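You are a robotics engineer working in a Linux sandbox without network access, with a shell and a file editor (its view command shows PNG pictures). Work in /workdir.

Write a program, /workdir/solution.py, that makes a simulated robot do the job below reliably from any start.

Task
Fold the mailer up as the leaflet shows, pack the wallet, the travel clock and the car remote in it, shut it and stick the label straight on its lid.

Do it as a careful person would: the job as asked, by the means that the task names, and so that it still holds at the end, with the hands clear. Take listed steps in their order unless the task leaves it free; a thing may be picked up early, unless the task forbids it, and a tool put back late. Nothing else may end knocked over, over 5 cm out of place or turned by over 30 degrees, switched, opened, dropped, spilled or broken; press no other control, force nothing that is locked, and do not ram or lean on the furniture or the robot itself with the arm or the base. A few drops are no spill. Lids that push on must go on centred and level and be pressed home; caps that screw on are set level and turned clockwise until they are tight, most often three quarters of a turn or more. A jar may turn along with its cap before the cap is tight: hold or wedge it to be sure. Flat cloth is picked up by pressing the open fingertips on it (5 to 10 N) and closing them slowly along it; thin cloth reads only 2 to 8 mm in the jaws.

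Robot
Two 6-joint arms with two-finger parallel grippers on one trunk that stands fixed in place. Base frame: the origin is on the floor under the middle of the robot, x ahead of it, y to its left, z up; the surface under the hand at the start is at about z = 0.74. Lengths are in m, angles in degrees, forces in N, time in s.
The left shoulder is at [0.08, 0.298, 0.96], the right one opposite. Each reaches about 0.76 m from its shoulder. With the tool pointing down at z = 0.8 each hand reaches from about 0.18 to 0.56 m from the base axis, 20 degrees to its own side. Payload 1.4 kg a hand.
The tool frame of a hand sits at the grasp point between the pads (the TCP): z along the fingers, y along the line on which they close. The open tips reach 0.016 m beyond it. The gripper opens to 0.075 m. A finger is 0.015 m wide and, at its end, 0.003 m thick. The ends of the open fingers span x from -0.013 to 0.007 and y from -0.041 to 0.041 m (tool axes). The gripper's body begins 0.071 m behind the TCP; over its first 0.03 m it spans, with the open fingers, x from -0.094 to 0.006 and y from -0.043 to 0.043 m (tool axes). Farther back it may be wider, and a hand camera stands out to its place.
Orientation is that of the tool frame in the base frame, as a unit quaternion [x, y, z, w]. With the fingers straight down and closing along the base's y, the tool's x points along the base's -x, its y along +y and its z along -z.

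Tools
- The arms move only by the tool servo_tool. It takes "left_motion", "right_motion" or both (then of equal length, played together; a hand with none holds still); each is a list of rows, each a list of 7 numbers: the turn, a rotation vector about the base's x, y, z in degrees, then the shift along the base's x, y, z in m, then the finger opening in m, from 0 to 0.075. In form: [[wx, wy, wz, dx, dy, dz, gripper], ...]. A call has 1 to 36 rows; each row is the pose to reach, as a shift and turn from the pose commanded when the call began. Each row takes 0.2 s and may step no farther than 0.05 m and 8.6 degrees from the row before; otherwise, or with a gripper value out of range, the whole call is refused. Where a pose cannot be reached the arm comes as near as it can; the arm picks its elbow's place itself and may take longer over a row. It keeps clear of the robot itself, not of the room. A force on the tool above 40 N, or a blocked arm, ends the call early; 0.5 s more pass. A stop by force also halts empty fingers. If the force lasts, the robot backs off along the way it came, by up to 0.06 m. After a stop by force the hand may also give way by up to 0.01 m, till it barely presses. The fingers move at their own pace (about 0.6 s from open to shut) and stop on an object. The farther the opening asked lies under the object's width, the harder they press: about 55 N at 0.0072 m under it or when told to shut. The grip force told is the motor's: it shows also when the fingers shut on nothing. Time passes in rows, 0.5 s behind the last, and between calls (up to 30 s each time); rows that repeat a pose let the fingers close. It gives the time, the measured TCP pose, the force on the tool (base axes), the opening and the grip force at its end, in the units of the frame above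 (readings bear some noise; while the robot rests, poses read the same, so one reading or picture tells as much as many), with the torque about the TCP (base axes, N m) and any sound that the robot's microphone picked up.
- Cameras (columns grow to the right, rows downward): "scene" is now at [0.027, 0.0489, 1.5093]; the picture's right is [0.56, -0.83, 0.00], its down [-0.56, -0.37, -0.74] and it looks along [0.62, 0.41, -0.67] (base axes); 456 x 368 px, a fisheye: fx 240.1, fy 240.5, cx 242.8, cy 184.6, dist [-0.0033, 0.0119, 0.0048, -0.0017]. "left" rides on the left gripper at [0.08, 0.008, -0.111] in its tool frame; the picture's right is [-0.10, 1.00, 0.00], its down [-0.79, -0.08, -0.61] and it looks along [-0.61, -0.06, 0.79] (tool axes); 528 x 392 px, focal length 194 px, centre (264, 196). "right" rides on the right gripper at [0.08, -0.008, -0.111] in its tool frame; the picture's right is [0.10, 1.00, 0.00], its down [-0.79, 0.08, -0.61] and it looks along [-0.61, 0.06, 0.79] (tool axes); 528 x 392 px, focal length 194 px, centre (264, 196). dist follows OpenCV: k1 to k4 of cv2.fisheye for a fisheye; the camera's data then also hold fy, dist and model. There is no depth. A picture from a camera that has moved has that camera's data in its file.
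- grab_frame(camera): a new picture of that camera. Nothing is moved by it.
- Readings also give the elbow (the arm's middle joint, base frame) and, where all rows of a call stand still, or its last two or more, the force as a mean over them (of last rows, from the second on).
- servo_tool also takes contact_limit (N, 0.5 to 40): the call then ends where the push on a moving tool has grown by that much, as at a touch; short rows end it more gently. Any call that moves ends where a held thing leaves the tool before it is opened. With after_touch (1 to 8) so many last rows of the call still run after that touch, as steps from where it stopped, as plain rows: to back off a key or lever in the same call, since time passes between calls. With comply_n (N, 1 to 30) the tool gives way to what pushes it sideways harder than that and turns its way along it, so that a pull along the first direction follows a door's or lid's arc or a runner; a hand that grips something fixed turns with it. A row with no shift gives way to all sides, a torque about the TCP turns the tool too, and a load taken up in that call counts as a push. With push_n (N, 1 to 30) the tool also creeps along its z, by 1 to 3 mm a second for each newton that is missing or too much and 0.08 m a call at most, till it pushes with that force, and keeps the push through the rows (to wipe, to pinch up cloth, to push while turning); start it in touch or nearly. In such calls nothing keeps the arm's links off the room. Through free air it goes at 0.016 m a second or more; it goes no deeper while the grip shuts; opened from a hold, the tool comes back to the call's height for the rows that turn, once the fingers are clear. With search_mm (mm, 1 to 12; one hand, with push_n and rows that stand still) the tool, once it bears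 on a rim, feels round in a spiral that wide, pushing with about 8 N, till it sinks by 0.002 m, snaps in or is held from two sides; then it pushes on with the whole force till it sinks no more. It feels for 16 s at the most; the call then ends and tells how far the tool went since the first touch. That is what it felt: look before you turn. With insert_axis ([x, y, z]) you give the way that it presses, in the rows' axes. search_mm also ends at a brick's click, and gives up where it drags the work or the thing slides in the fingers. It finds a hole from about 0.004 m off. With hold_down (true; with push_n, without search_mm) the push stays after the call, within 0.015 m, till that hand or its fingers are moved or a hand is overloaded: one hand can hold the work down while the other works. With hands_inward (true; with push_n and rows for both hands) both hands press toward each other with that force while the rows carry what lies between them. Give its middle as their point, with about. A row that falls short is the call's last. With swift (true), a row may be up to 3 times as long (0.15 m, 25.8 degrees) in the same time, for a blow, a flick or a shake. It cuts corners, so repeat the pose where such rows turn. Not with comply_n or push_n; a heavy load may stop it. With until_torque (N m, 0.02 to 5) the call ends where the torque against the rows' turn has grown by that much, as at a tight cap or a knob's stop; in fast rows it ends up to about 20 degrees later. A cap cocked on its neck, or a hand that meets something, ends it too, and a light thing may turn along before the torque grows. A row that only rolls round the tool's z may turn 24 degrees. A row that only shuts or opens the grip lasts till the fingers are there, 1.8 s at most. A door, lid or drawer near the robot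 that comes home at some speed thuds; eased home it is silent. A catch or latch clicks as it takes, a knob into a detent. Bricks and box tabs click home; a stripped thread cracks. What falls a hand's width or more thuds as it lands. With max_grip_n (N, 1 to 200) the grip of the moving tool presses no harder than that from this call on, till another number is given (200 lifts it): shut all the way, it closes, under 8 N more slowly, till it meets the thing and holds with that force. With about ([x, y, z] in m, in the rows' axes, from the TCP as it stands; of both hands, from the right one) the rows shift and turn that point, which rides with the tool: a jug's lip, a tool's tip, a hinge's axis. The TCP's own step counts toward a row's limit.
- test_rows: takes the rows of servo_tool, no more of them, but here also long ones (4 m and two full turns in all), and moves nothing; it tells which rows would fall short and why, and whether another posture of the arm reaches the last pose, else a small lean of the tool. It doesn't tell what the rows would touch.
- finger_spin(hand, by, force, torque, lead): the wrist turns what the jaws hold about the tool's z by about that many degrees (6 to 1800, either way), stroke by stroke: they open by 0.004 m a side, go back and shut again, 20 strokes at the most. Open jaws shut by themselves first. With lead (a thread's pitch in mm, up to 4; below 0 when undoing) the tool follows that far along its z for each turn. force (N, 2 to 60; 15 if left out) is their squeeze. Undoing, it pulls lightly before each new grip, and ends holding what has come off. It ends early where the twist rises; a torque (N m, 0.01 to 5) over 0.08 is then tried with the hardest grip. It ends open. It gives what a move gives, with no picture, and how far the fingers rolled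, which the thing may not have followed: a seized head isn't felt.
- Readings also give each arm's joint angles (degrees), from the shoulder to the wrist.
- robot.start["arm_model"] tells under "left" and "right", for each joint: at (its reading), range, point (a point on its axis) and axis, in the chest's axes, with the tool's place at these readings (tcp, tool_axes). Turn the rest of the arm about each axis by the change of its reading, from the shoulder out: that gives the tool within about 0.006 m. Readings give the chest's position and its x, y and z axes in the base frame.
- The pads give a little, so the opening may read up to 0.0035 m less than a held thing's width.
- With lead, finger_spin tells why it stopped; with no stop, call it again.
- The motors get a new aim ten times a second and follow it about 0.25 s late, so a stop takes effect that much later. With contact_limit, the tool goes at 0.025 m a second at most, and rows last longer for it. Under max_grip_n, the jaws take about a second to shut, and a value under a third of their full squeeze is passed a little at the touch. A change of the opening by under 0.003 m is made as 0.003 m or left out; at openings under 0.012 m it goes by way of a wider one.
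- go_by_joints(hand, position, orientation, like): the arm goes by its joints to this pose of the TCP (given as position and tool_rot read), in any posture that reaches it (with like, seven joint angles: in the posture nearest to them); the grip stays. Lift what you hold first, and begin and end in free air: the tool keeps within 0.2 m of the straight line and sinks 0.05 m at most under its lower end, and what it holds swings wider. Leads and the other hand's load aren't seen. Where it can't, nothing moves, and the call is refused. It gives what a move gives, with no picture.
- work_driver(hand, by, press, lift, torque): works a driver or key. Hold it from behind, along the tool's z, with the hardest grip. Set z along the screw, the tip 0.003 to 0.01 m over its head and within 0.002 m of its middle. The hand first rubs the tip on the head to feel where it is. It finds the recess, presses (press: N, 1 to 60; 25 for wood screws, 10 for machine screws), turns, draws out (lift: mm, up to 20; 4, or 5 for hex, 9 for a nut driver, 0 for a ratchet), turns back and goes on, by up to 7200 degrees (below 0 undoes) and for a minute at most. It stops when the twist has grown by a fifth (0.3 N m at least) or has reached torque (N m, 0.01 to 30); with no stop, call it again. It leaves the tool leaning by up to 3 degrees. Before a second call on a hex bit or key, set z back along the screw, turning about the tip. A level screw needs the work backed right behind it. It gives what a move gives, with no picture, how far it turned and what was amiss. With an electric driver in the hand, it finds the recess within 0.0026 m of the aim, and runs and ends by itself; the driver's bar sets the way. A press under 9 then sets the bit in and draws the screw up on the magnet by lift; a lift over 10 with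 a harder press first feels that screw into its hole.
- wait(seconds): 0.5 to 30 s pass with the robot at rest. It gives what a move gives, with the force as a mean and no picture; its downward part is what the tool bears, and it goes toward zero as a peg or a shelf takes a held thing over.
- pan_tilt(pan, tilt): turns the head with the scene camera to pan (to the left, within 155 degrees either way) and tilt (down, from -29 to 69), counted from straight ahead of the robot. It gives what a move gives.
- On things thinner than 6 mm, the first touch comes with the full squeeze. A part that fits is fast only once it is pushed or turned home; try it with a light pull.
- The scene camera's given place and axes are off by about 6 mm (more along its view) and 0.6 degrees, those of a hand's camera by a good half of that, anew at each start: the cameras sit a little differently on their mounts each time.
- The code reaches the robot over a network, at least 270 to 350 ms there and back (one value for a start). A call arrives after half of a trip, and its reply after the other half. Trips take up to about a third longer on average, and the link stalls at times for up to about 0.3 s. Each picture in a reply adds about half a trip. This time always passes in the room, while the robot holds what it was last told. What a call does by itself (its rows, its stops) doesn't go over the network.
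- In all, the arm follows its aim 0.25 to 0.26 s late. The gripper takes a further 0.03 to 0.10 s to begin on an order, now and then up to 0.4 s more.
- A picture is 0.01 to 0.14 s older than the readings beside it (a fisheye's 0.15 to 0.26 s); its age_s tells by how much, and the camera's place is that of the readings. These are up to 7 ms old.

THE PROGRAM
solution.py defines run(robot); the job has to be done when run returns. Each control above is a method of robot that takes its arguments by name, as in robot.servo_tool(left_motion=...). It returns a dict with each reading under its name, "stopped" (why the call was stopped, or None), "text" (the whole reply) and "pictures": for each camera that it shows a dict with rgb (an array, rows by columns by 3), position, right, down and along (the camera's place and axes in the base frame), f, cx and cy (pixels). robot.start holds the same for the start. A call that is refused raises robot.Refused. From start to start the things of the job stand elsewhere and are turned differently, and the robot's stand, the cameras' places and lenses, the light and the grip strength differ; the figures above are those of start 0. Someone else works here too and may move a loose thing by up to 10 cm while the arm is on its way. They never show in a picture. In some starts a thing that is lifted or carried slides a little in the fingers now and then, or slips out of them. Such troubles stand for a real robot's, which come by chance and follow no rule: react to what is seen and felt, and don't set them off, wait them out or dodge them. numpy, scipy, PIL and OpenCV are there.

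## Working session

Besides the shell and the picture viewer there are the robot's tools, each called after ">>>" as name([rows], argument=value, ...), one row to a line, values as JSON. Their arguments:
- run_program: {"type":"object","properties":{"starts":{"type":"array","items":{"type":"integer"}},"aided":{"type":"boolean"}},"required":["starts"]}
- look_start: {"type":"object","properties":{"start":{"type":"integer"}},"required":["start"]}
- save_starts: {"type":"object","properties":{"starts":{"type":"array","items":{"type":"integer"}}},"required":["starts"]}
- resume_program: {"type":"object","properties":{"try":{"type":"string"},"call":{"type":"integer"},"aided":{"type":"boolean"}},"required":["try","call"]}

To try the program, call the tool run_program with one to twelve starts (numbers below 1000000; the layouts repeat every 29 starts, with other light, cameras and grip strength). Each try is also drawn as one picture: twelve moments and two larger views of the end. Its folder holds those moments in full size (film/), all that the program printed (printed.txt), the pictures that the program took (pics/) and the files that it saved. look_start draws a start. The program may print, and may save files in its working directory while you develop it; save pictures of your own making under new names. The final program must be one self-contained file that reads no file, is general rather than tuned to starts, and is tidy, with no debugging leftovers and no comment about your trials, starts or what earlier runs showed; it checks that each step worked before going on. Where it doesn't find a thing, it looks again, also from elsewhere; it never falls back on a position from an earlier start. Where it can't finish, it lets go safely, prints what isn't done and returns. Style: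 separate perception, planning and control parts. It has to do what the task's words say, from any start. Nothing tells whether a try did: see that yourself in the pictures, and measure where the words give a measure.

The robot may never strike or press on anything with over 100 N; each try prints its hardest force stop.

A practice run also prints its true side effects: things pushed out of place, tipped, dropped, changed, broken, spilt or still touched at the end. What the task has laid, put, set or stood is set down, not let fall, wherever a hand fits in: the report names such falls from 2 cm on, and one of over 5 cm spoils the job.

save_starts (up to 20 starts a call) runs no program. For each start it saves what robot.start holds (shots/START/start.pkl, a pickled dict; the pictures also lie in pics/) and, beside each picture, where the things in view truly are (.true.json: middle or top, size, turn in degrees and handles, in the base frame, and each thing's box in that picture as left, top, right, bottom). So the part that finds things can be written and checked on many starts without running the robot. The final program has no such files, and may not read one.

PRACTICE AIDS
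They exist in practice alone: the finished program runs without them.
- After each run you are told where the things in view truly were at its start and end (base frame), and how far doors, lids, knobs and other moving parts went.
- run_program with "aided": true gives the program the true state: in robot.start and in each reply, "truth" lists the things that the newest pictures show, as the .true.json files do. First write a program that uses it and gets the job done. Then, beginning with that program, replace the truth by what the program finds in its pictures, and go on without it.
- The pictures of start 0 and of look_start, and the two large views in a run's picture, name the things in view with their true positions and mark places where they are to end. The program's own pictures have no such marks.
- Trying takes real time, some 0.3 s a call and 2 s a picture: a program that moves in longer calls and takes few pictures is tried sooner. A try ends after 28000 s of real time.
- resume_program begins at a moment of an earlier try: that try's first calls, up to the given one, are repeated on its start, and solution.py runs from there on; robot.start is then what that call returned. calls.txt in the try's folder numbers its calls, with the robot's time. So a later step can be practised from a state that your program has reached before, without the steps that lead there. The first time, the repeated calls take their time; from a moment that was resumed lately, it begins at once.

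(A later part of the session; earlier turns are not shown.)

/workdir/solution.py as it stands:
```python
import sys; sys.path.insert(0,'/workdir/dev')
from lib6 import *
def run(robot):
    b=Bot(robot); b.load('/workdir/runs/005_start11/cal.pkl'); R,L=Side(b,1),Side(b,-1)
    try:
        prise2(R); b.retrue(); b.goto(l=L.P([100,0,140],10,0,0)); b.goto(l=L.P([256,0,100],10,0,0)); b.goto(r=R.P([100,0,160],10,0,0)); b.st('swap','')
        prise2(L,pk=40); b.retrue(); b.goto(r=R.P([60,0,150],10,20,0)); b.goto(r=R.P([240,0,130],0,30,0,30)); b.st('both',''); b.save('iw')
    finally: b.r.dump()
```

```bash
cd /workdir; cat dev/clear.py dev/flatfit.py dev/harness.py dev/util.py dev/view.py dev/res.sh; ls runs | tail -60 | tr '\n' ' '; ls runs/091_start11
```

```text
import numpy as np
from scipy.spatial import cKDTree
from kin import *
def boxpts(lo,hi,step=8):
    g=[np.linspace(a,b,max(2,int(np.ceil((b-a)/step))+1)) for a,b in zip(lo,hi)]
    P=np.stack(np.meshgrid(*g,indexing='ij'),-1).reshape(-1,3); return P[((P==lo)|(P==hi)).any(1)]
def cyl(a,b,r,step=10):
    a,b=np.array(a,float),np.array(b,float); L=np.linalg.norm(b-a); t=(b-a)/L; u=np.cross(t,[0,1,0.01]); u/=np.linalg.norm(u); v=np.cross(t,u)
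    n=max(4,int(2*np.pi*r/step)); an=np.arange(n)*2*np.pi/n; ring=np.outer(np.cos(an),u)+np.outer(np.sin(an),v)
    return np.concatenate([a+t*s+r*ring for s in np.linspace(0,L,max(2,int(L/step)+1))]+[e+r*0.5*ring for e in (a,b)])
def finger():
    P=[]
    for s,x0,x1,t in zip(S:=np.arange(0,77,4.),np.interp(S,[0,56,68,76],[-7,-52,-95,-95]),np.interp(S,[0,76],[6,10]),np.interp(S,[0,20,40,55,66,76],[3,7,12,18,25,25])):
        for x in np.linspace(x0,x1,max(3,int((x1-x0)/6))): P+=[(x,0,16-s),(x,t,16-s)]
    return np.array(P)
FING=finger()
def handparts(h,g):
    g=g*1000; s=SIDE[h]
    return {'f+':FING+[0,g/2,0],'f-':FING*[1,-1,1]-[0,g/2,0],'rail':boxpts([-94,-43,-86],[8,43,-60]),'motor':np.r_[cyl([-44,0,-86],[-44,0,-192],28),boxpts([-92,-18,-106],[-72,18,-86])],
      'cam':np.r_[cyl([-20,0,-116],[80,8*s,-116],4),boxpts([70,8*s-12,-128],[96,8*s+12,-104])]}
def armparts(h,a,g):
    p,T,P,A=chain(h,a); out={k:v/1000@T.T+p for k,v in handparts(h,g).items()}
    R4=rz(a[0])@ry(a[1]+a[2]+a[3]); R3=rz(a[0])@ry(a[1]+a[2])
    out['j5']=cyl([-95,0,0],[-25,0,0],29)/1000@R4.T+P[4]
    out['j4']=np.r_[cyl([0,-35,0],[0.1,35,0],32),cyl([-10,0,0],[-60,0,60],25)]/1000@R4.T+P[3]
    out['fore']=cyl([-60,0,0],[-60,0,245],32,15)/1000@R3.T+P[2]
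    out['upper']=cyl(P[1]*1000,P[2]*1000,40,20)/1000
    return out
def pair(pa,pb):
    na=[k for k in pa for _ in pa[k]]; nb=[k for k in pb for _ in pb[k]]
    d,j=cKDTree(np.concatenate(list(pb.values()))).query(np.concatenate(list(pa.values())),distance_upper_bound=0.08); i=d.argmin()
    return (d[i]*1000,na[i],nb[j[i]]) if np.isfinite(d[i]) else (80,'','')
def platform(pa):
    best=(80,'')
    for k,P in pa.items():
        if k=='upper': continue
        d=np.linalg.norm(np.maximum(0,np.maximum(P-[0.14,0.45,0.89],[-1,-0.45,0.8]-P)),axis=1).min()*1000; best=min(best,(d,k))
    return best
import numpy as np, cv2
from scipy.ndimage import map_coordinates
from scipy.optimize import least_squares
from kin import *
from util import *
def mat(v): return Rot.from_rotvec(v).as_matrix()
def rv(R): return Rot.from_matrix(R).as_rotvec()
HALF=[(12,-120.7),(95,-120.7),None,(97,-118.7),(115.6,-117.2),(140.6,-102.5),(140.6,-57),None,(145,-50.9),(170,-50.9),None,(173,-46.7),(246.2,-43.6),(246.2,-12),None,(246.2,12),(246.2,43.6),(173,46.7),None,(170,50.9),(145,50.9),None,(140.6,57),(140.6,102.5),(115.6,117.2),None,(110,128.2),(120,134.2),(130.3,142.2),(140.6,152.3),(149.6,163.5),(149.6,186.9),(90,208.2),None,(83,218),(83,258),None,(62,280.5),(0,280.5)]
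def samples(half=HALF,step=4):
    P=[];N=[]
    for a,b in zip(half,half[1:]):
        if a is None or b is None: continue
        a=np.array(a,float);b=np.array(b,float);L=np.linalg.norm(b-a);n=max(1,int(L/step)); t=(b-a)/L
        for i in range(n):
            p=a+(b-a)*(i+.5)/n
            for s in (1,-1): P.append([s*p[0],p[1],3]); N.append([s*t[1],-t[0],0])
    return np.array(P)/1000,np.array(N)
def proj(R,o,K,P):
    X=(P-o)@R; z=np.maximum(X[:,2],1e-3); x=X[:,:2]/z[:,None]; r2=(x**2).sum(1,keepdims=True)
    return K[0]*x*(1+K[3]*r2)+K[1:3]
def edges(rgb,R,o,K,P,N,rad):
    f=rgb.astype(np.float32); g=cv2.GaussianBlur(f[...,0]-0.6*f[...,2],(0,0),0.7); ch=cv2.GaussianBlur(np.log((f[...,0]+5)/(f[...,2]+5)),(0,0),1.0)
    T=np.cross(N,[0,0,1]); u=proj(R,o,K,P); t=proj(R,o,K,P+T*1e-4)-u; n=np.stack([t[:,1],-t[:,0]],1); n/=np.linalg.norm(n,axis=1,keepdims=True)+1e-12
    n*=np.sign(((proj(R,o,K,P+N*1e-4)-u)*n).sum(1))[:,None]
    s=np.arange(-rad-4,rad+4.01,0.5); Q=u[:,None]+n[:,None]*s[None,:,None]
    G=map_coordinates(g,[Q[...,1],Q[...,0]],order=1,cval=np.nan); C=map_coordinates(ch,[Q[...,1],Q[...,0]],order=1,cval=np.nan)
    d=G[:,6:-10]-G[:,10:-6]; ok=(C[:,:-16]>0.25)&(C[:,16:]<-0.12)
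    d=np.nan_to_num(d); sc=np.where(ok,d,0); k=np.clip(sc.argmax(1),1,d.shape[1]-2); i=np.arange(len(P))
    a,b,c=d[i,k-1],d[i,k],d[i,k+1]; off=s[8:-8][k]+0.5*np.clip(0.5*(a-c)/np.minimum(a-2*b+c,-1e-6),-1,1)
    good=(sc[i,k]>8)&(((P-o)@R)[:,2]>0.02)
    return good,u+n*off[:,None],n
def fitpose(rgb,R,o,K,P,N,rads=(25,15,8,4,3,2)):
    for rad in rads:
        good,q,n=edges(rgb,R,o,K,P,N,rad)
        def res(x): return np.r_[((proj(mat(x[:3])@R,o+x[3:],K,P[good])-q[good])*n[good]).sum(1),x*3]
        x=least_squares(res,np.zeros(6),loss='cauchy',f_scale=rad/5).x; r=res(x)[:-6]
        R=mat(x[:3])@R; o=o+x[3:]
    return R,o,good,q,n,r
import numpy as np, pickle, time, traceback
from scipy.spatial.transform import Rotation as Rot
from kin import *
class Rec:
    def __init__(s,robot):
        s.r=robot; s.start=robot.start; s.Refused=robot.Refused; s.log=[('start',{},robot.start)]
    def __getattr__(s,n):
        f=getattr(s.r,n)
        def g(**k):
            r=f(**k); s.log.append((n,k,r)); return r
        return g
    def dump(s): pickle.dump(s.log,open('log.pkl','wb'))
def rv(R): return Rot.from_matrix(R).as_rotvec()
def mat(v): return Rot.from_rotvec(v).as_matrix()
def orient(tilt,az,yaw):
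    """tool down, turned by yaw about the vertical, then tipped by tilt so that the tips point toward azimuth az"""
    ax=np.array([np.sin(D(az)),-np.cos(D(az)),0]); return mat(ax*D(tilt))@rz(D(yaw))@DOWN
import numpy as np, cv2, pickle, json
from scipy.spatial.transform import Rotation as Rot
def load(s): return pickle.load(open(f'/workdir/shots/{s}/start.pkl','rb'))
def truth(s):
    T={}
    for c in ['scene','left','right']:
        for t in json.load(open(f'/workdir/shots/{s}/pics/000_{c}.true.json'))['things']: T[t['name']]=t
    return T
def camR(p):
    R=np.array([p['right'],p['down'],p['along']],float).T
    u,_,v=np.linalg.svd(R); return u@v
def project(p,P):
    P=np.asarray(P,float); X=(P-np.asarray(p['position']))@camR(p)
    if p.get('model')=='fisheye':
        r=np.hypot(X[...,0],X[...,1]); th=np.arctan2(r,X[...,2]); k=p['dist']
        d=th*(1+k[0]*th**2+k[1]*th**4+k[2]*th**6+k[3]*th**8)/np.maximum(r,1e-9)
        return np.stack([p['f']*d*X[...,0]+p['cx'],p['fy']*d*X[...,1]+p['cy']],-1)
    z=np.maximum(X[...,2],1e-6)
    return np.stack([p['f']*X[...,0]/z+p['cx'],p['f']*X[...,1]/z+p['cy']],-1)
def ray(p,uv):
    uv=np.asarray(uv,float)
    x=(uv[...,0]-p['cx'])/p['f']; y=(uv[...,1]-p['cy'])/p.get('fy',p['f'])
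    if p.get('model')=='fisheye':
        d=np.hypot(x,y); th=d.copy(); k=p['dist']
        for _ in range(10): th=d/(1+k[0]*th**2+k[1]*th**4+k[2]*th**6+k[3]*th**8)
        s=np.sin(th)/np.maximum(d,1e-9); v=np.stack([x*s,y*s,np.cos(th)],-1)
    else: v=np.stack([x,y,np.ones_like(x)],-1)
    return v@camR(p).T
def onplane(p,uv,z):
    v=ray(p,uv); o=np.asarray(p['position']); return o+v*((z-o[2])/v[...,2])[...,None]
def topview(p,z=0.741,x0=0.05,x1=0.95,y0=-0.75,y1=0.75,res=0.002):
    xs=np.arange(x1,x0,-res); ys=np.arange(y1,y0,-res)
    X,Y=np.meshgrid(xs,ys,indexing='ij'); uv=project(p,np.stack([X,Y,np.full_like(X,z)],-1)).astype(np.float32)
    return cv2.remap(p['rgb'],uv[...,0],uv[...,1],cv2.INTER_CUBIC)
import pickle, numpy as np, cv2, glob, sys
def runlog(n):
    d=sorted(glob.glob(f'/workdir/runs/{int(n):03d}_*'))[0]
    return pickle.load(open(d+'/log.pkl','rb'))
def pics(log):
    """(call index, camera, picture, last readings)"""
    out=[]; last=log[0][2]
    for i,(n,k,r) in enumerate(log):
        if 'left_position' in r: last=r
        for c,p in r.get('pictures',{}).items(): out.append((i,c,p,last))
    return out
def sheet(ims,path,cols=4,scale=1.0,labels=None):
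    ims=[cv2.resize(np.ascontiguousarray(i),None,fx=scale,fy=scale,interpolation=cv2.INTER_AREA if scale<1 else cv2.INTER_CUBIC) for i in ims]
    h=max(i.shape[0] for i in ims); w=max(i.shape[1] for i in ims); rows=(len(ims)+cols-1)//cols
    W=np.zeros((rows*h,min(cols,len(ims))*w,3),np.uint8)
    for k,i in enumerate(ims):
        if i.ndim==2: i=np.dstack([i]*3)
        i=i.copy()
        if labels is not None: cv2.putText(i,str(labels[k]),(4,16),0,0.5,(255,255,0),1,cv2.LINE_AA)
        W[k//cols*h:k//cols*h+i.shape[0],k%cols*w:k%cols*w+i.shape[1]]=i
    cv2.imwrite(path,W[...,::-1])
cd /workdir; rm -f v/a.png; python3 dev/show.py last "${1:-0:20}" ${2:-4} ${3:-0.75} 2>&1 >/dev/null | tail -1
039_start11 040_start11 041_start11 042_start11 043_start11 044_start11 045_start11 046_start11 047_start11 048_start11 049_start11 050_start11 051_start11 052_start11 053_start11 054_start11 055_start11 056_start11 057_start11 058_start11 059_start11 060_start0 061_start11 062_start11 063_start11 064_start11 065_start11 066_start11 067_start0 067_start11 067_start15 067_start19 068_start11 069_start11 070_start11 071_start11 072_start11 073_start11 074_start11 075_start11 076_start11 077_start11 078_start11 079_start11 080_start11 081_start11 082_start11 083_start11 084_start11 085_start11 086_start11 087_start11 088_start11 089_start11 090_start11 091_start11 092_start11 093_start11 094_start11 095_start11 calls.txt
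film
film.png
log.pkl
pics
printed.txt
solution.py
```

```bash
cd /workdir; for n in 046 047 050 057 058 068 071 074 076 077; do echo "=== $n"; cat runs/${n}_start11/solution.py | grep -v '^import\|^sys.path\|^from' ; echo '-- out'; head -c 1500 runs/${n}_start11/printed.txt; done
```

```text
=== 046
def run(robot):
    b=Bot(robot); b.load('/workdir/runs/005_start11/cal.pkl'); R,L=Side(b,1),Side(b,-1)
    try:
        prise(R); b.retrue(); b.goto(l=L.P([100,0,140],10,0,0)); b.goto(l=L.P([256,0,100],10,0,0)); b.goto(r=R.P([100,0,160],10,0,0)); b.st('swap','')
        prise(L); b.retrue(); b.goto(r=R.P([60,0,150],10,20,0)); b.goto(r=R.P([240,0,130],0,30,0,30)); b.st('both',''); b.save('iw')
    finally: b.r.dump()
-- out
p40 riw=22 rwt=15 [0 0 2] 0 0
peak riw=95 rwt=6 [0 0 1] 0 0
rest riw=48 rwt=1 [0 0 1] 0 0
swap riw=48 rwt=1 [0 0 2] 0 0
p40 liw=23 lwt=15 [0 0 2] 0 0
peak liw=91 lwt=9 [0 0 2] 0 0
rest liw=46 lwt=3 [0 0 1] 0 0
both liw=46 lwt=3 riw=48 rwt=1 [0 0 2] 0 0
CHECKPOINT iw 48
=== 047
def run(robot):
    b=Bot(robot); b.load('/workdir/runs/046_start11/iw.pkl'); R,L=Side(b,1),Side(b,-1)
    def both(*ks,v=0.01,hold=2): b.move(v,hold,l=[grip(L,**k) for k in ks],r=[grip(R,**k) for k in ks])
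    try:
        b.goto(l=grip(L,50,g=30,r=110),r=grip(R,50,g=30,r=110))
        both(dict(a=50,g=30)); both(dict(a=50),hold=4); b.st('pinch')
        both(*[dict(a=a,fz=2) for a in range(55,91,5)]); b.st('90')
        both(dict(lift=10)); b.box=np.array([0.40,0.03,D(-90)]); both(dict(lift=10),dict(lift=0)); b.st('moved')
        both(dict(g=12),hold=3); both(dict(g=12,fw=-25)); both(dict(fw=-25),hold=4); b.st('regrip'); b.look('l')
        for a0,a1 in((0,20),(20,50),(50,80)):
            both(*[dict(fw=-25,tilt=t,dy=t*.4,fz=5) for t in range(a0+5,a1+1,5)]); b.st('t%d'%a1)
        b.look('scene'); wait(b,3)
        both(*[dict(fw=-25,tilt=t,dy=t*.4,fz=2) for t in range(75,-1,-5)]); b.st('flat')
        both(dict(g=12,fw=-25),hold=3); both(dict(g=12,fw=45)); both(dict(fw=45),hold=4); b.st('regrip')
        b.box[0]=0.35
        both(dict(fw=45))
        for a0,a1 in((0,20),(20,50),(50,75)):
            both(*[dict(fw=45,tilt=-t,dy=-t*.6,fz=5) for t in range(a0+5,a1+1,5)]); b.st('t%d'%a1)
        b.look('scene'); wait(b,3)
        both(*[dict(fw=45,tilt=-t,dy=-t*.6,fz=2) for t in range(70,-1,-5)]); b.st('flat'); b.look('scene'); b.save('bent')
    finally: b.r.dump()
-- out
pinch l [-205   -2   38] [0 1 1] r [205  -2  39] [ 0 -1  0] liw=47 lwt=2 riw=48 rwt=1 [0 0 2] 0 0
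90 l [-174   -1   50] [-2 -3  3] r [174   1  50] [ 0 -1  2] liw=82 lwt=8 riw=84 rwt=5 [0 3 2] 0 0
moved l [-175   -2   50] [ 0 -1  2] r [176   0  51] [0 0 2] liw=80 lwt=9 riw=83 rwt=7 [2 1 2] 1 0
regrip l [-175    0   50] [0 0 0] r [175  -1  51] [ 1 -4  1] liw=77 low=3 lwt=10 riw=79 row=4 rwt=7 [ 0 12  2] 0 0
t20 l [-174  -14   54] [1 3 0] r [176 -17  54] [-2  4  0] liw=81 low=-2 lwt=10 riw=82 row=1 rwt=7 [ 1  4 16] 0 11
t50 l [-174  -41   64] [1 3 0] r [176 -44  62] [-2  3  1] liw=86 low=-7 lwt=10 riw=88 row=-6 rwt=7 [  1 -12  45] 0 40
t80 l [-175  -65   50] [ 0 -1  5] r [176 -67  48] [ 1 -1  7] liw=88 low=-6 lwt=7 riw=89 row=-6 rwt=6 [  1 -31  50] -1 69
flat l [-175    3   52] [-1 -4  3] r [176   3  49] [ 1 -5  2] liw=84 lwt=7 riw=86 rwt=4 [ 1 11  8] 0 7
regrip l [-174   -2   48] [0 1 0] r [174  -2  49] [-1  1  0] liw=74 low=7 lwt=9 riw=77 row=7 rwt=7 [  0 -22   2] 0 0
t20 l [-175    0   56] [ 0 -2  1] r [176   2  57] [ 0 -3  1] liw=82 low=-1 lwt=9 riw=83 rwt=6 [  0 -31  29] 0 21
t50 l [-176   24   62] [ 0 -3  1] r [176  26  62] [ 0 -2  1] liw=80 low=1 lwt=9 riw=82 row=2 rwt=6 [  0 -16  51] 0 49
t75 l [-175   44   48] [-1 -5  2] r [175  45  47] [ 1 -3  1] liw=79 low=3 lwt=9 riw=81 row=2 rwt=6 [ 0  0 54] 0 73
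flat l [-174   -7   44] [0 0 1] r [175  -6  45] [0 0 1] liw=77 low=4 lwt=9 rbe=1 riw=79 row=4 rwt=6 [  0 -27   3] 0 1
CHECKPOINT bent 75
=== 050
def run(robot):
    b=Bot(robot); b.load('/workdir/runs/047_start11/bent.pkl'); R,L=Side(b,1),Side(b,-1); b.box=np.array([.35,.03,D(-90)])
    def both(*ks,v=0.01,hold=2): b.move(v,hold,l=[grip(L,**k) for k in ks],r=[grip(R,**k) for k in ks])
    try:
        b.box[0]=0.435; both(dict(fw=45,lift=3),dict(fw=45),dict(fw=45,a=72,fz=2)); b.st('moved')
        b.move(l=[grip(L,72,45,g=12)],hold=3); b.retrue(); b.move(l=[grip(L,72,g=12)]); b.move(l=[grip(L,72)],hold=4)
        b.move(l=[grip(L,72,fz=12)]); b.move(r=[grip(R,72,45,g=30),grip(R,55,20,g=30),grip(R,55,g=30,r=130)],hold=3); b.st('anchor')
        b.exp=dict(fw=40,bw=35,liw=72,riw=50); b.skip=('liw',)
        b.goto(r=R.P([60,-130,130],20,15,90)); b.goto(r=R.P([-50,-125,70],18,15,90)); b.move(r=[front(R,40,0,off=15),front(R,40,0)]); b.st('at front'); b.skip=('liw','fw')
        for a0,a1 in((40,90),(90,145)):
            sweep(b,'fw',a0,a1,bw=35,liw=72,riw=50); b.move(0.006,r=[front(R,a) for a in range(a0+5,a1+1,5)]); b.st('fw%d'%a1)
        b.exp=None; wait(b,8); b.st('held')
        b.move(r=[front(R,a,0) for a in range(140,69,-10)]); b.st('fw rest'); b.look('l')
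        b.exp=dict(fw=88,bw=35,liw=72,riw=50); b.skip=('liw','tf')
        b.move(0.03,r=[R.P([-50,-90,130],20,15,90)]); b.goto(r=R.P([170,60,200],20,30,90,50)); b.goto(r=back(R,35,0,x=110,off=20)); b.st('to back')
        b.move(r=[back(R,35,0,off=20),back(R,35,0)]); b.st('at back'); b.look('l','r')
        for a0,a1 in((35,65),(65,100),(100,145)):
            sweep(b,'bw',a0,a1,fw=88,liw=72,riw=50); b.move(0.012,r=[back(R,a) for a in range(a0+5,a1+1,5)]); b.st('bw%d'%a1)
        b.exp=None; b.look('l'); wait(b,8); b.st('held')
        b.move(0.015,r=[back(R,a,0) for a in range(140,84,-5)]+[back(R,85,0,off=20),back(R,85,0,x=170,off=20)]); b.st('bw rest'); b.look('l','r','scene'); b.save('walls')
    finally: b.r.dump()
-- out
moved l [-190   -2   44] [1 1 1] r [186  -7  44] [-2  0  2] bw=31 fw=41 liw=59 low=4 lwt=6 riw=68 row=2 rwt=3 [ -5 -27   5] 1 2
anchor l [-191    0   42] [ 0  0 10] r [249  -1 109] [-1 -2  0] bw=31 fw=41 liw=71 riw=49 [0 0 2] 0 0
at front l [-190    0   42] [ 0  1 10] r [ -50 -107   33] [ 3 -2  1] bw=31 fw=41 liw=71 [0 0 2] 0 0
fw90 l [-190    0   42] [ 0  0 10] r [-48 -54  61] [ 3 -5  1] bw=31 fw=85 liw=71 [0 2 2] 0 0
fw145 l [-190    0   42] [ 0  0 10] r [-49  -7  42] [ 3 -6  6] bw=31 fw=137 lfe=-3 liw=71 rfe=-3 [0 2 2] 0 0
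held l [-190    0   42] [ 0  0 10] r [-49  -7  41] [ 2 -4  4] bw=31 fw=138 lfe=-4 liw=71 rfe=-4 [0 2 2] 0 0
fw rest l [-190    0   42] [ 0  0 10] r [-48 -78  53] [-2  1  0] bw=31 fw=81 liw=71 [0 2 2] 0 0
to back l [-190    0   42] [1 0 9] r [ 97 194 128] [ 1 -4  1] bw=31 fw=81 liw=71 [0 2 2] 0 0
at back l [-190    0   42] [ 0  0 10] r [ 63 213  94] [-1  7 -1] bw=33 fw=81 liw=71 [0 2 2] 0 0
bw65 l [-190    0   42] [ 0  0 10] r [ 62 140 170] [-1  6  0] bw=60 fw=81 l=5 liw=71 low=2 [0 2 8] 0 3
bw100 l [-190    0   42] [ 0  1 10] r [ 63  17 188] [1 2 0] bw=96 fw=81 l=7 liw=71 low=3 tf=2 [0 1 7] 0 3
bw145 l [-190    0   42] [ 0  1 10] r [  63 -106  112] [1 1 3] bw=137 fw=81 l=12 lbe=-3 liw=71 tf=2 [0 1 2] 0 0
held l [-190    0   42] [ 0  0 10] r [  63 -107  112] [1 1 2] bw=137 fw=81 l=12 lbe=-4 liw=71 tf=2 [0 1 2] 0 0
bw rest l [-190    0   42] [ 0  0 10] r [170  80 194] [-1 -3 -1] bw=79 fw=81 liw=71 riw=49 [0 1 2] 0 0
CHECKPOINT walls 104
=== 057
def run(robot):
    b=Bot(robot); b.load('/workdir/runs/056_start11/loose.pkl'); R,L=Side(b,1),Side(b,-1)
    def extra(): 
        if not DRY[0]: print('   ',b.last['right_width'],{k:v for k,v in b.last.items() if v and not k.startswith(('left','right','chest','head','text','truth','pict','time'))})
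    try:
        st=dict(fw=81,bw=79,liw=72,rfe=90,rbe=90); b.exp=st; b.skip=('liw','rbe','rfe')
        K=lambda x,z,g,f=0,fw=44: Q(R,[x,-26,z],bo(fw,0,0),g,(0,0,-f),d=76,px=8)
        b.move(0.004,r=[K(95,88,14)]); b.move(r=[K(95,88,11)],hold=3); b.st('tilt','r'); extra()
        for z,f in((76,3),(75,12),(75,20),(75,28),(75,35)):
            b.move(0.003,r=[K(95,z,11,f)],hold=3); b.st('z%d f%d'%(z,f),'r'); extra()
        b.look('r')
        b.move(r=[K(95,75,0,35)],hold=6); b.st('shut','r'); extra()
        b.move(r=[K(95,75,14,35)],hold=6); b.st('open','r'); extra()
        b.move(r=[K(95,75,0,35)],hold=6); b.st('shut','r'); extra()
        b.move(r=[K(95,75,0)]); b.move(r=[K(95,80,30)],hold=4); b.move(r=[K(95,160,30)]); b.st('rest','r'); b.look('r','l'); b.save('rolled')
    finally: b.r.dump()
-- out
STOP stopped in row 3 (right hand): the held thing left the tool;
STOP stopped in row 6 (right hand): the held thing left the tool;
tilt r [ 95 -33  83] [-2 -1 -1] bw=78 fw=81 liw=70 rbe=90 rfe=90 riw=120 row=90 rwt=57 [0 2 2] 0 0
    0.0109 {}
z76 f3 r [ 95 -31  74] [ 0 -1  3] bw=78 fw=81 liw=71 rbe=90 rfe=90 riw=120 row=90 rwt=58 [0 2 2] 0 0
    0.0109 {}
z75 f12 r [ 95 -32  71] [ 0 -3 13] bw=78 fw=81 liw=71 rbe=90 rfe=90 riw=113 row=90 rwt=65 [0 2 2] 0 0
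    0.0106 {}
z75 f20 r [ 95 -33  69] [ 0 -1 21] bw=78 fw=81 liw=71 rbe=89 rfe=90 riw=110 row=90 rwt=69 [0 2 2] 0 0
    0.0106 {}
z75 f28 r [ 97 -37  63] [-1 -2 27] bw=78 fw=81 liw=71 rbe=89 rfe=89 riw=109 row=90 rwt=70 [0 2 2] 0 0
    0.0106 {}
z75 f35 r [ 97 -38  61] [-1 -2 35] bw=78 fw=81 liw=71 rbe=89 rfe=89 riw=108 row=90 rwt=70 [0 3 2] 1 0
    0.0106 {}
shut r [ 98 -38  61] [-1 -2 34] bw=78 fw=81 liw=71 rbe=90 rfe=90 riw=112 row=90 rwt=68 [0 3 2] 1 0
    0.0083 {}
open r [ 97 -38  61] [-1 -2 33] bw=79 fw=81 liw=71 low=-5 lwt=3 rbe=89 rfe=89 riw=102 row=90 rwt=78 [0 3 4] 1 1
    0.0142 {}
shut r [ 98 -38  60] [ 0 -4 34] bw=79 fw=81 liw=71 rbe=90 rfe=89 riw=102 row=90 rwt=78 [0 3 2] 1 0
    0.0085 {}
rest r [ 95 -26 160] [ 0  0 -2] bw=80 fw=81 liw=71 rbe=89 riw=107 row=90 rwt=73 [0 3 2] 1 0
CHECKPOINT rolled 162
=== 058
def run(robot):
    b=Bot(robot); b.load('/workdir/runs/057_start11/rolled.pkl'); R,L=Side(b,1),Side(b,-1)
    try:
        b.retrue(); st=dict(fw=81,bw=80,liw=72,rfe=90,rbe=90,row=90,rwt=73,riw=107); b.exp=st; b.skip=('liw','fw','tf')
        b.goto(r=R.P([50,-115,120],18,15,90)); b.move(r=[front(R,75,0,50,off=10)]); b.exp=None; b.move(r=[front(R,a,1.5,50) for a in range(75,101,5)]); b.st('fw','r'); wait(b,3)
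        b.move(0.02,r=[front(R,70,0,50),R.P([50,-95,130],18,15,90)]); b.st('rest','r'); b.exp=st
        b.goto(r=R.P([200,60,200],20,40,90,50)); b.goto(r=back(R,75,0,x=120,off=10)); b.move(r=[back(R,75,0,off=10)]); b.exp=None
        b.move(0.015,r=[back(R,a) for a in range(75,101,5)]); b.st('bw','r'); wait(b,3); b.move(0.015,r=[back(R,a,0) for a in range(95,79,-5)]+[back(R,80,0,off=20),back(R,80,0,x=170,off=20)]); b.st('rest','r')
        b.retrue()
        K=lambda x,z,g,f=0,fw=40: Q(R,[x,-26,z],bo(fw,0,0),g,(0,0,-f),d=76,px=8)
        b.goto(r=K(130,190,30)); b.goto(r=K(95,160,30)); b.move(r=[K(95,85,30)]); b.save('pre')
        for z,f in((76,3),(75,12),(75,20),(75,28),(75,35)):
            b.move(0.003,r=[K(95,z,30,f)],hold=3); b.st('z%d f%d'%(z,f),'r')
        wait(b,8); b.st('held','r'); b.look('r')
        b.move(r=[K(95,75,0,35)],hold=6); b.st('shut','r')
        b.move(r=[K(95,75,30,35)],hold=6); b.st('open','r')
        b.move(r=[K(95,80,30)],hold=4); b.move(r=[K(95,160,30)]); b.st('rest','r'); b.look('r','l'); b.save('rolled')
    finally:
        b.r.dump()
        for i,(n,k,r) in enumerate(b.r.log):
            for l in r.get('text','').split('\n'):
                if any(w in l for w in('click','sound','heard','microphone')): print(i,l)
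-- out
fw r [ 54 -38  63] [ 1 -5  2] bw=80 fw=91 liw=71 rbe=90 rfe=90 riw=108 row=90 rwt=72 [1 9 2] 2 0
rest r [ 50 -95 132] [ 0  1 -2] bw=80 fw=91 liw=71 rfe=90 riw=108 row=90 rwt=71 [1 8 2] 1 0
bw r [ 63  21 191] [0 4 0] bw=92 fw=81 l=10 liw=70 riw=108 rwt=71 [3 0 2] -1 1
rest r [170  88 188] [0 1 0] bw=87 fw=81 liw=70 rbe=90 row=90 rwt=71 [3 1 2] -1 0
CHECKPOINT pre 176
z76 f3 r [ 98 -31  72] [ 1 -1  4] bw=82 fw=81 liw=70 rbe=89 rfe=90 riw=107 row=90 rwt=72 [0 0 2] 0 0
NOTE heard click
z75 f12 r [ 97 -32  69] [ 0  0 12] bw=88 fw=88 liw=70 rbe=90 rfe=90 riw=98 row=90 rwt=81 [0 0 2] 0 0 click
z75 f20 r [ 97 -33  67] [ 1 -1 20] bw=88 fw=88 liw=70 rbe=90 rfe=90 riw=91 row=90 rwt=90 [0 0 2] 0 0
z75 f28 r [ 98 -36  63] [ 0 -1 26] bw=88 fw=88 liw=70 rbe=90 rfe=90 riw=91 row=90 rwt=90 [0 0 2] 0 0
z75 f35 r [ 99 -38  60] [ 0 -1 33] bw=88 fw=88 liw=70 rbe=90 rfe=90 riw=91 row=90 rwt=90 [-1  0  2] 0 0
held r [ 99 -38  60] [ 0 -1 33] bw=88 fw=88 liw=70 rbe=90 rfe=90 riw=91 row=90 rwt=90 [-1  0  2] 0 0
shut r [ 98 -38  60] [ 0  0 32] bw=88 fw=88 liw=70 rbe=89 rfe=89 riw=89 row=90 [0 0 2] 0 0
open r [ 93 -38  60] [-2  0 31] bw=88 fw=88 liw=71 low=-11 lwt=7 rbe=89 rfe=89 riw=88 row=90 [0 0 6] 0 3
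rest r [ 94 -27 161] [ 0  0 -1] bw=88 fw=88 liw=70 rbe=89 rfe=89 riw=88 row=90 [1 0 2] 0 0
CHECKPOINT rolled 189
16 heard: click
=== 068
def run(robot):
    b=Bot(robot); b.load('/workdir/runs/050_start11/walls.pkl'); R,L=Side(b,1),Side(b,-1)
    try:
        b.retrue(); st=dict(fw=81,bw=79,liw=50,riw=50); b.exp=st; b.skip=('liw','fw')
        b.move(l=[grip(L,72,g=0),grip(L,72,g=30),grip(L,55,g=30),grip(L,55,g=30,r=130)],hold=3); b.goto(l=L.P([150,-40,170],10,30,45,30)); b.retrue()
        holdfront(L); st['fw']=90; b.st('anchor',''); b.retrue()
        ears(R,st,79,90); st['bw']=59; b.retrue(); b.exp=st; hoist(R,35); b.save('raisedR'); roll(R,True); b.save('V'); latch(R); b.save('pressed')
    finally: b.r.dump()
-- out
anchor bw=78 fw=90 liw=47 lwt=4 [0 1 2] 0 0
peak bw=54 fw=90 rbe=145 [0 0 1] 0 0
be bw=59 fw=90 rbe=78 riw=49 [0 0 1] 0 0
peak bw=59 fw=90 rbe=78 rfe=157 riw=49 [0 0 2] 0 0
fe bw=59 fw=90 rbe=78 rfe=83 riw=49 [0 0 2] 0 0
ow r [123  -2 117] [ 4 -1  1] bw=59 fw=90 rbe=78 rfe=87 riw=40 row=61 [0 0 1] 0 0
rest bw=59 fw=90 lwt=4 rbe=78 riw=50 [0 0 2] 0 0
CHECKPOINT raisedR 127
near bw=59 fw=90 rbe=78 rfe=83 riw=50 row=28 [0 0 2] 0 0
over bw=59 fw=90 rbe=78 rfe=86 riw=96 row=48 rwt=9 [0 0 1] 0 0
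caught bw=59 fw=90 rbe=78 rfe=86 riw=94 row=49 rwt=7 [0 0 1] 0 0
up bw=59 fw=90 rbe=90 rfe=90 riw=87 row=90 rwt=7 [0 0 1] 0 0
165 bw=59 fw=90 rbe=90 rfe=90 riw=136 row=90 rwt=22 [0 0 1] 0 0
STOP stopped in row 4 (right hand): the held thing left the tool;
16 bw=59 fw=90 rbe=90 rfe=90 riw=128 row=90 rwt=40 [0 1 1] 1 0
CHECKPOINT V 135
STOP stopped in row 8 (right hand): the held thing left the tool;
p20 r [ 93 -36  69] [-1 -2 21] bw=59 fw=90 rbe=89 rfe=90 riw=112 row=90 rwt=65 [0 2 1] 1 0
shut r [ 94 -36  69] [ 1 -4 22] bw=59 fw=90 rbe=90 rfe=90 riw=112 row=90 rwt=68 [0 2 1] 1 0
open r [ 91 -36  68] [ 0 -3 22] bw=59 fw=90 rbe=89 rfe=89 riw=99 row=89 rwt=74 [0 2 1] 1 0
p30 r [ 94 -40  62] [ 0 -3 27] bw=59 fw=90 rbe=89 rfe=90 riw=100 row=90 rwt=73 [0 2 1] 1 0
shut r [ 94 -37  68] [ 3 -4 23] bw=59 fw=90 rbe=90 rfe=90 riw=112 row=90 rwt=68 [-1  2  1] 1 0
open r [ 92 -36  68] [ 1 -2 23] bw=59 fw=90 rbe=90 rfe=90 riw=109 row=90 rwt=70 [-1  2  1] 1 0
p30 r [ 94 -40  62] [ 0 -3 28] bw=59 fw=90 rbe=8=== 071
def run(robot):
    b=Bot(robot); b.load('/workdir/runs/058_start11/rolled.pkl'); R,L=Side(b,1),Side(b,-1); S=L; w='l'
    try:
        b.retrue(); st=dict(fw=88,bw=88,liw=50,row=90,rwt=90,riw=90,rfe=90,rbe=90); b.exp=st; b.skip=('liw','fw')
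        b.goto(r=R.P([100,-60,170],10,28,60,30)); holdfront(R,88); b.st('anchor','')
        b.move(l=[grip(L,72,g=0),grip(L,72,g=30),grip(L,55,g=30),grip(L,55,g=30,r=130)],hold=0); b.retrue()
        ears(L,st,88,90); b.retrue(); b.exp=st; hoist(L,35); b.save('raisedL'); roll(L,True); tab(b,w); b.save('V')
        S.move(w=[palm(S,95,88,0)],hold=4); b.st('shut',w); tab(b,w)
        if not heard(b,0):
            S.move(0.004,w=[palm(S,95,77,0,0),palm(S,95,76,0,25)],hold=2); b.st('p25',w); tab(b,w)
            S.move(w=[palm(S,95,76,13,25)],hold=3); b.st('open',w); tab(b,w)
        b.save('p')
    finally: b.r.dump()
-- out
anchor bw=88 fw=90 liw=70 rfe=89 riw=88 row=90 rwt=92 [ 0 -1  2] 0 0
peak bw=90 fw=90 lbe=160 rfe=89 riw=88 row=90 rwt=92 [0 0 2] 0 0
be bw=89 fw=90 lbe=84 liw=47 rbe=89 rfe=89 riw=88 row=90 rwt=92 [0 0 2] 0 0
peak bw=89 fw=90 lbe=84 lfe=153 lwt=4 rbe=89 rfe=89 riw=88 row=90 rwt=91 [0 0 2] 0 0
fe bw=89 fw=90 lbe=84 lfe=81 liw=47 rbe=89 rfe=89 riw=88 row=90 rwt=91 [0 0 2] 0 0
ow l [-123   -3  115] [-4 -3  0] fw=90 lfe=87 liw=40 low=59 lwt=4 rfe=89 riw=88 row=90 rwt=91 [1 0 1] 0 0
rest bw=90 fw=90 liw=47 lwt=4 rbe=89 rfe=89 riw=88 row=90 rwt=91 [1 0 1] 0 0
CHECKPOINT raisedL 211
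near bw=90 fw=90 liw=47 low=27 lwt=4 rbe=89 rfe=89 riw=88 row=90 rwt=91 [1 0 2] 0 0
over bw=89 fw=90 lbe=85 lfe=85 liw=98 low=45 lwt=12 rfe=89 riw=88 row=90 rwt=91 [1 0 1] 0 0
caught bw=89 fw=90 lbe=85 lfe=85 liw=94 low=45 lwt=10 rfe=89 riw=88 row=90 rwt=91 [1 0 1] 0 0
up bw=89 fw=90 lbe=90 lfe=90 liw=88 low=90 lwt=10 rfe=89 riw=88 row=90 [1 0 1] 0 0
STOP stopped in row 15 (left hand): the held thing left the tool;
165 bw=89 fw=90 lbe=90 lfe=90 liw=132 low=90 lwt=30 rfe=89 riw=88 row=90 rwt=91 [0 1 1] 0 0
STOP stopped in row 4 (left hand): the held thing left the tool; 
16 bw=89 fw=90 lbe=90 lfe=90 liw=127 low=90 lwt=42 rfe=89 riw=88 row=90 rwt=91 [0 2 1] 0 0
    tab [80.13  6.14] w 0.0155 3.6 z 87.8
CHECKPOINT V 221
shut l [-95 -39  87] [ 0 -2  2] bw=89 fw=90 lbe=90 lfe=90 liw=123 low=90 lwt=56 rfe=89 riw=88 row=90 rwt=91 [0 2 1] -1 0
    tab [92.22  3.78] w 0.0082 53.0 z 86.7
Traceback (most recent ca=== 074
def run(robot):
    b=Bot(robot); b.load('/workdir/runs/071_start11/V.pkl'); R,L=Side(b,1),Side(b,-1); S=L; w='l'
    def go(tag,*way,v=0.01,hold=3):
        S.move(v,w=list(way),hold=hold)
        if DRY[0]: b.st(tag)
        else: A=b.ang(); print(tag,[A.get(w+k) for k in('ow','wt','iw')],b.where('left',b.arm['left'].pt),b.last['left_contact_force'],b.last.get('heard',''),end=''); tab(b,w) if all(w+k in A for k in('ow','wt','iw')) else print()
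    try:
        go('shut',palm(S,95,84,0))
        go('touch',palm(S,95,76,0,6))
        go('open',palm(S,88,76,28,6))
        for f in (14,22,30): go('f%d'%f,palm(S,88,75,28,f,0,2),v=0.004)
        go('ease',palm(S,88,76,26,0))
        go('up',palm(S,88,82,26,0))
        go('shut',palm(S,95,82,0,0))
        for f in (8,16,24):
            go('f%d'%f,palm(S,95,75,0,f),v=0.004)
        go('open',palm(S,95,75,14,24))
        go('ease',palm(S,95,80,14,0)); b.save('p')
    finally: b.r.dump()
-- out
shut [90.4, 56.0, 123.4] [-94.8 -39.   85.6] [-4.8, 1.7, 5.8]     tab [92.25  3.82] w 0.008 54.9 z 85.6
touch [90.4, 58.1, 121.4] [-94.7 -39.3  83.8] [-10.0, 2.4, 22.2]     tab [92.25  3.63] w 0.0082 54.9 z 83.8
open [90.3, 56.6, 113.4] [-93.  -41.1  71.4] [-5.6, 3.1, 10.1]     tab [80.3   4.82] w 0.0283 1.7 z 71.4
f14 [90.3, 73.6, 95.1] [-90.6 -43.6  67.7] [-5.0, 2.7, 15.8]     tab [77.93  3.5 ] w 0.0282 1.1 z 67.7
f22 [90.3, 77.5, 91.3] [-90.7 -44.2  66.4] [-5.8, 2.9, 26.0]     tab [77.95  3.08] w 0.0282 0.7 z 66.4
f30 [90.3, 78.0, 90.6] [-91.7 -47.4  61.7] [-5.5, 2.9, 31.8]     tab [77.69  3.08] w 0.0283 1.7 z 61.7
ease [89.2, 67.5, 100.1] [-89.5 -40.1  71.6] [-0.9, -0.5, -0.5]     tab [76.82  4.79] w 0.0254 0.4 z 71.6
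up [88.9, 61.7, 101.3] [-87.6 -35.9  78.2] [0.0, -1.1, -1.7]     tab [71.48  7.04] w 0.0254 0.7 z 78.2
shut [90.2, 63.9, 116.0] [-94.5 -34.4  79.8] [1.2, -1.4, -0.2]     tab [92.48  3.12] w 0.0083 56.7 z 79.8
f8 [90.2, 63.5, 116.3] [-94.8 -35.5  77.8] [-3.5, 0.1, 14.9]     tab [92.37  3.16] w 0.0082 55.8 z 77.8
f16 [90.2, 63.5, 116.4] [-94.9 -36.5  76.3] [-6.9, 0.1, 21.1]     tab [92.5   3.16] w 0.0082 56.1 z 76.3
f24 [90.2, 63.5, 116.3] [-96.  -39.1  71.5] [-9.0, 1.3, 27.5]     tab [92.37  3.16] w 0.0082 56.3 z 71.5
Traceback (most recent call last):
def run(robot):
    b=Bot(robot); b.load('/workdir/runs/068_start11/V.pkl'); R,L=Side(b,1),Side(b,-1); S=R; w='r'; h='right'
    def go(tag,*way,v=0.01,hold=3):
        S.move(v,w=list(way),hold=hold)
        if DRY[0]: b.st(tag)
        else:
            A=b.ang(); T=rz(b.box[2]).T@b.arm[h].pose(b.q(h))[1]
            print(tag,[round(A.get(k,0)) for k in('fw','bw','row','rwt','riw')],b.where(h,b.arm[h].pt),b.where(h)[0],np.round(b.last[h+'_contact_force']),b.last.get('heard',''),end=''); tab(b,w) if all(w+k in A for k in('ow','wt','iw')) else print()
    try:
        go('shut',heel(S,95,86,0))
        go('yaw',heel(S,96,86,26),heel(S,97,84,26,0,0,-10,1.5),hold=2)
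        go('touch',heel(S,97,76,26,0,0,-10,1.5),heel(S,97,75,26,10,0,-10,1.5),v=0.005,hold=2)
        go('mid',heel(S,97,75,26,10,2,0,1,2),hold=2)
        go('roll',heel(S,96,75,26,10,8,0,1,6))
        for f,P in ((17,8),(24,10),(30,14)):
            go('f%d'%f,heel(S,96,75,26,f,8,0,1,P))
            if heard(b,0): break
        b.save('p')
        go('ease',heel(S,96,80,26))
    finally: b.r.dump()
-- out
shut [90, 59, 90, 56, 124] [ 95.2 -38.   89.4] 94.7 [-4. -1.  6.]     tab [92.14  3.84] w 0.0082 46.3 z 89.4
yaw [90, 59, 90, 40, 119] [ 95.8 -31.   86.5] 85.4 [-1. -0.  1.]     tab [67.07 10.35] w 0.0262 0.8 z 86.5
touch [90, 59, 90, 46, 117] [ 95.5 -33.2  72.6] 84.7 [-1. -1. 11.]     tab [72.76  7.97] w 0.0262 0.3 z 72.6
mid [90, 59, 90, 63, 110] [ 93.7 -33.1  71.6] 94.4 [-1. -0.  9.]     tab [83.5   3.75] w 0.0262 0.8 z 71.6
roll [90, 59, 90, 69, 109] [ 93.8 -32.6  70.8] 100.5 [-1. -1.  8.]     tab [89.98  2.69] w 0.0262 0.7 z 70.8
f17 [90, 59, 90, 70, 108] [ 93.9 -32.9  69.9] 100.6 [-1.  1. 17.]     tab [90.08  2.63] w 0.0262 1.1 z 69.9
f24 [90, 59, 90, 70, 108] [ 94.1 -34.8  68.1] 101.2 [-4. -0. 24.]     tab [90.08  2.63] w 0.0266 2.9 z 68.1
f30 [90, 59, 90, 70, 108] [ 96.6 -38.1  62.3] 104.6 [-2.  2. 27.]     tab [90.21  2.62] w 0.0269 3.6 z 62.3
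CHECKPOINT p 143
ease [90, 60, 89, 58, 109] [ 93.7 -32.8  78.2] 92.9 [ 0.  1. -1.]     tab [77.39  5.54] w 0.0261 0.3 z 78.2
=== 077
def run(robot):
    b=Bot(robot); b.load('/workdir/runs/076_start11/p.pkl'); R,L=Side(b,1),Side(b,-1); S=R; w='r'; h='right'
    def go(tag,*way,v=0.01,hold=3):
        S.move(v,w=list(way),hold=hold)
        if DRY[0]: b.st(tag)
        else:
            A=b.ang(); T=rz(b.box[2]).T@b.arm[h].pose(b.q(h))[1]
            print(tag,[round(A.get(k,0)) for k in('fw','bw','row','rwt','riw')],b.where(h,b.arm[h].pt),b.where(h)[0],np.round(b.last[h+'_contact_force']),b.last.get('heard',''),end=''); tab(b,w) if all(w+k in A for k in('ow','wt','iw')) else print()
    try:
        go('f24',heel(S,96,75,26,24,8,0,1,10),hold=1)
        for g in (22,18,14,0):
            go('g%d'%g,heel(S,96,75,g,24,8,0,1,10),hold=4)
            if heard(b,0): break
        else:
            go('flat',heel(S,95,75,0,28,0,0,1,0))
            go('open',heel(S,95,75,14,28,0,0,1,0))
        b.save('p')
        go('ease',heel(S,96,80,26))
    finally: b.r.dump()
-- out
f24 [90, 59, 90, 70, 108] [ 94.3 -35.   67.7] 101.7 [-4. -0. 25.]     tab [90.08  2.63] w 0.0267 3.7 z 67.7
NOTE heard click
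g22 [90, 60, 90, 95, 85] [ 93.8 -35.2  64.7] 101.0 [-2.  3. 23.] click    tab [92.52 -0.  ] w 0.0218 0.1 z 64.7
CHECKPOINT p 145
ease [90, 60, 90, 94, 86] [ 97.2 -33.2  77.9] 97.5 [ 0.  1. -1.]     tab [91.24  0.16] w 0.0258 0.1 z 77.9
```

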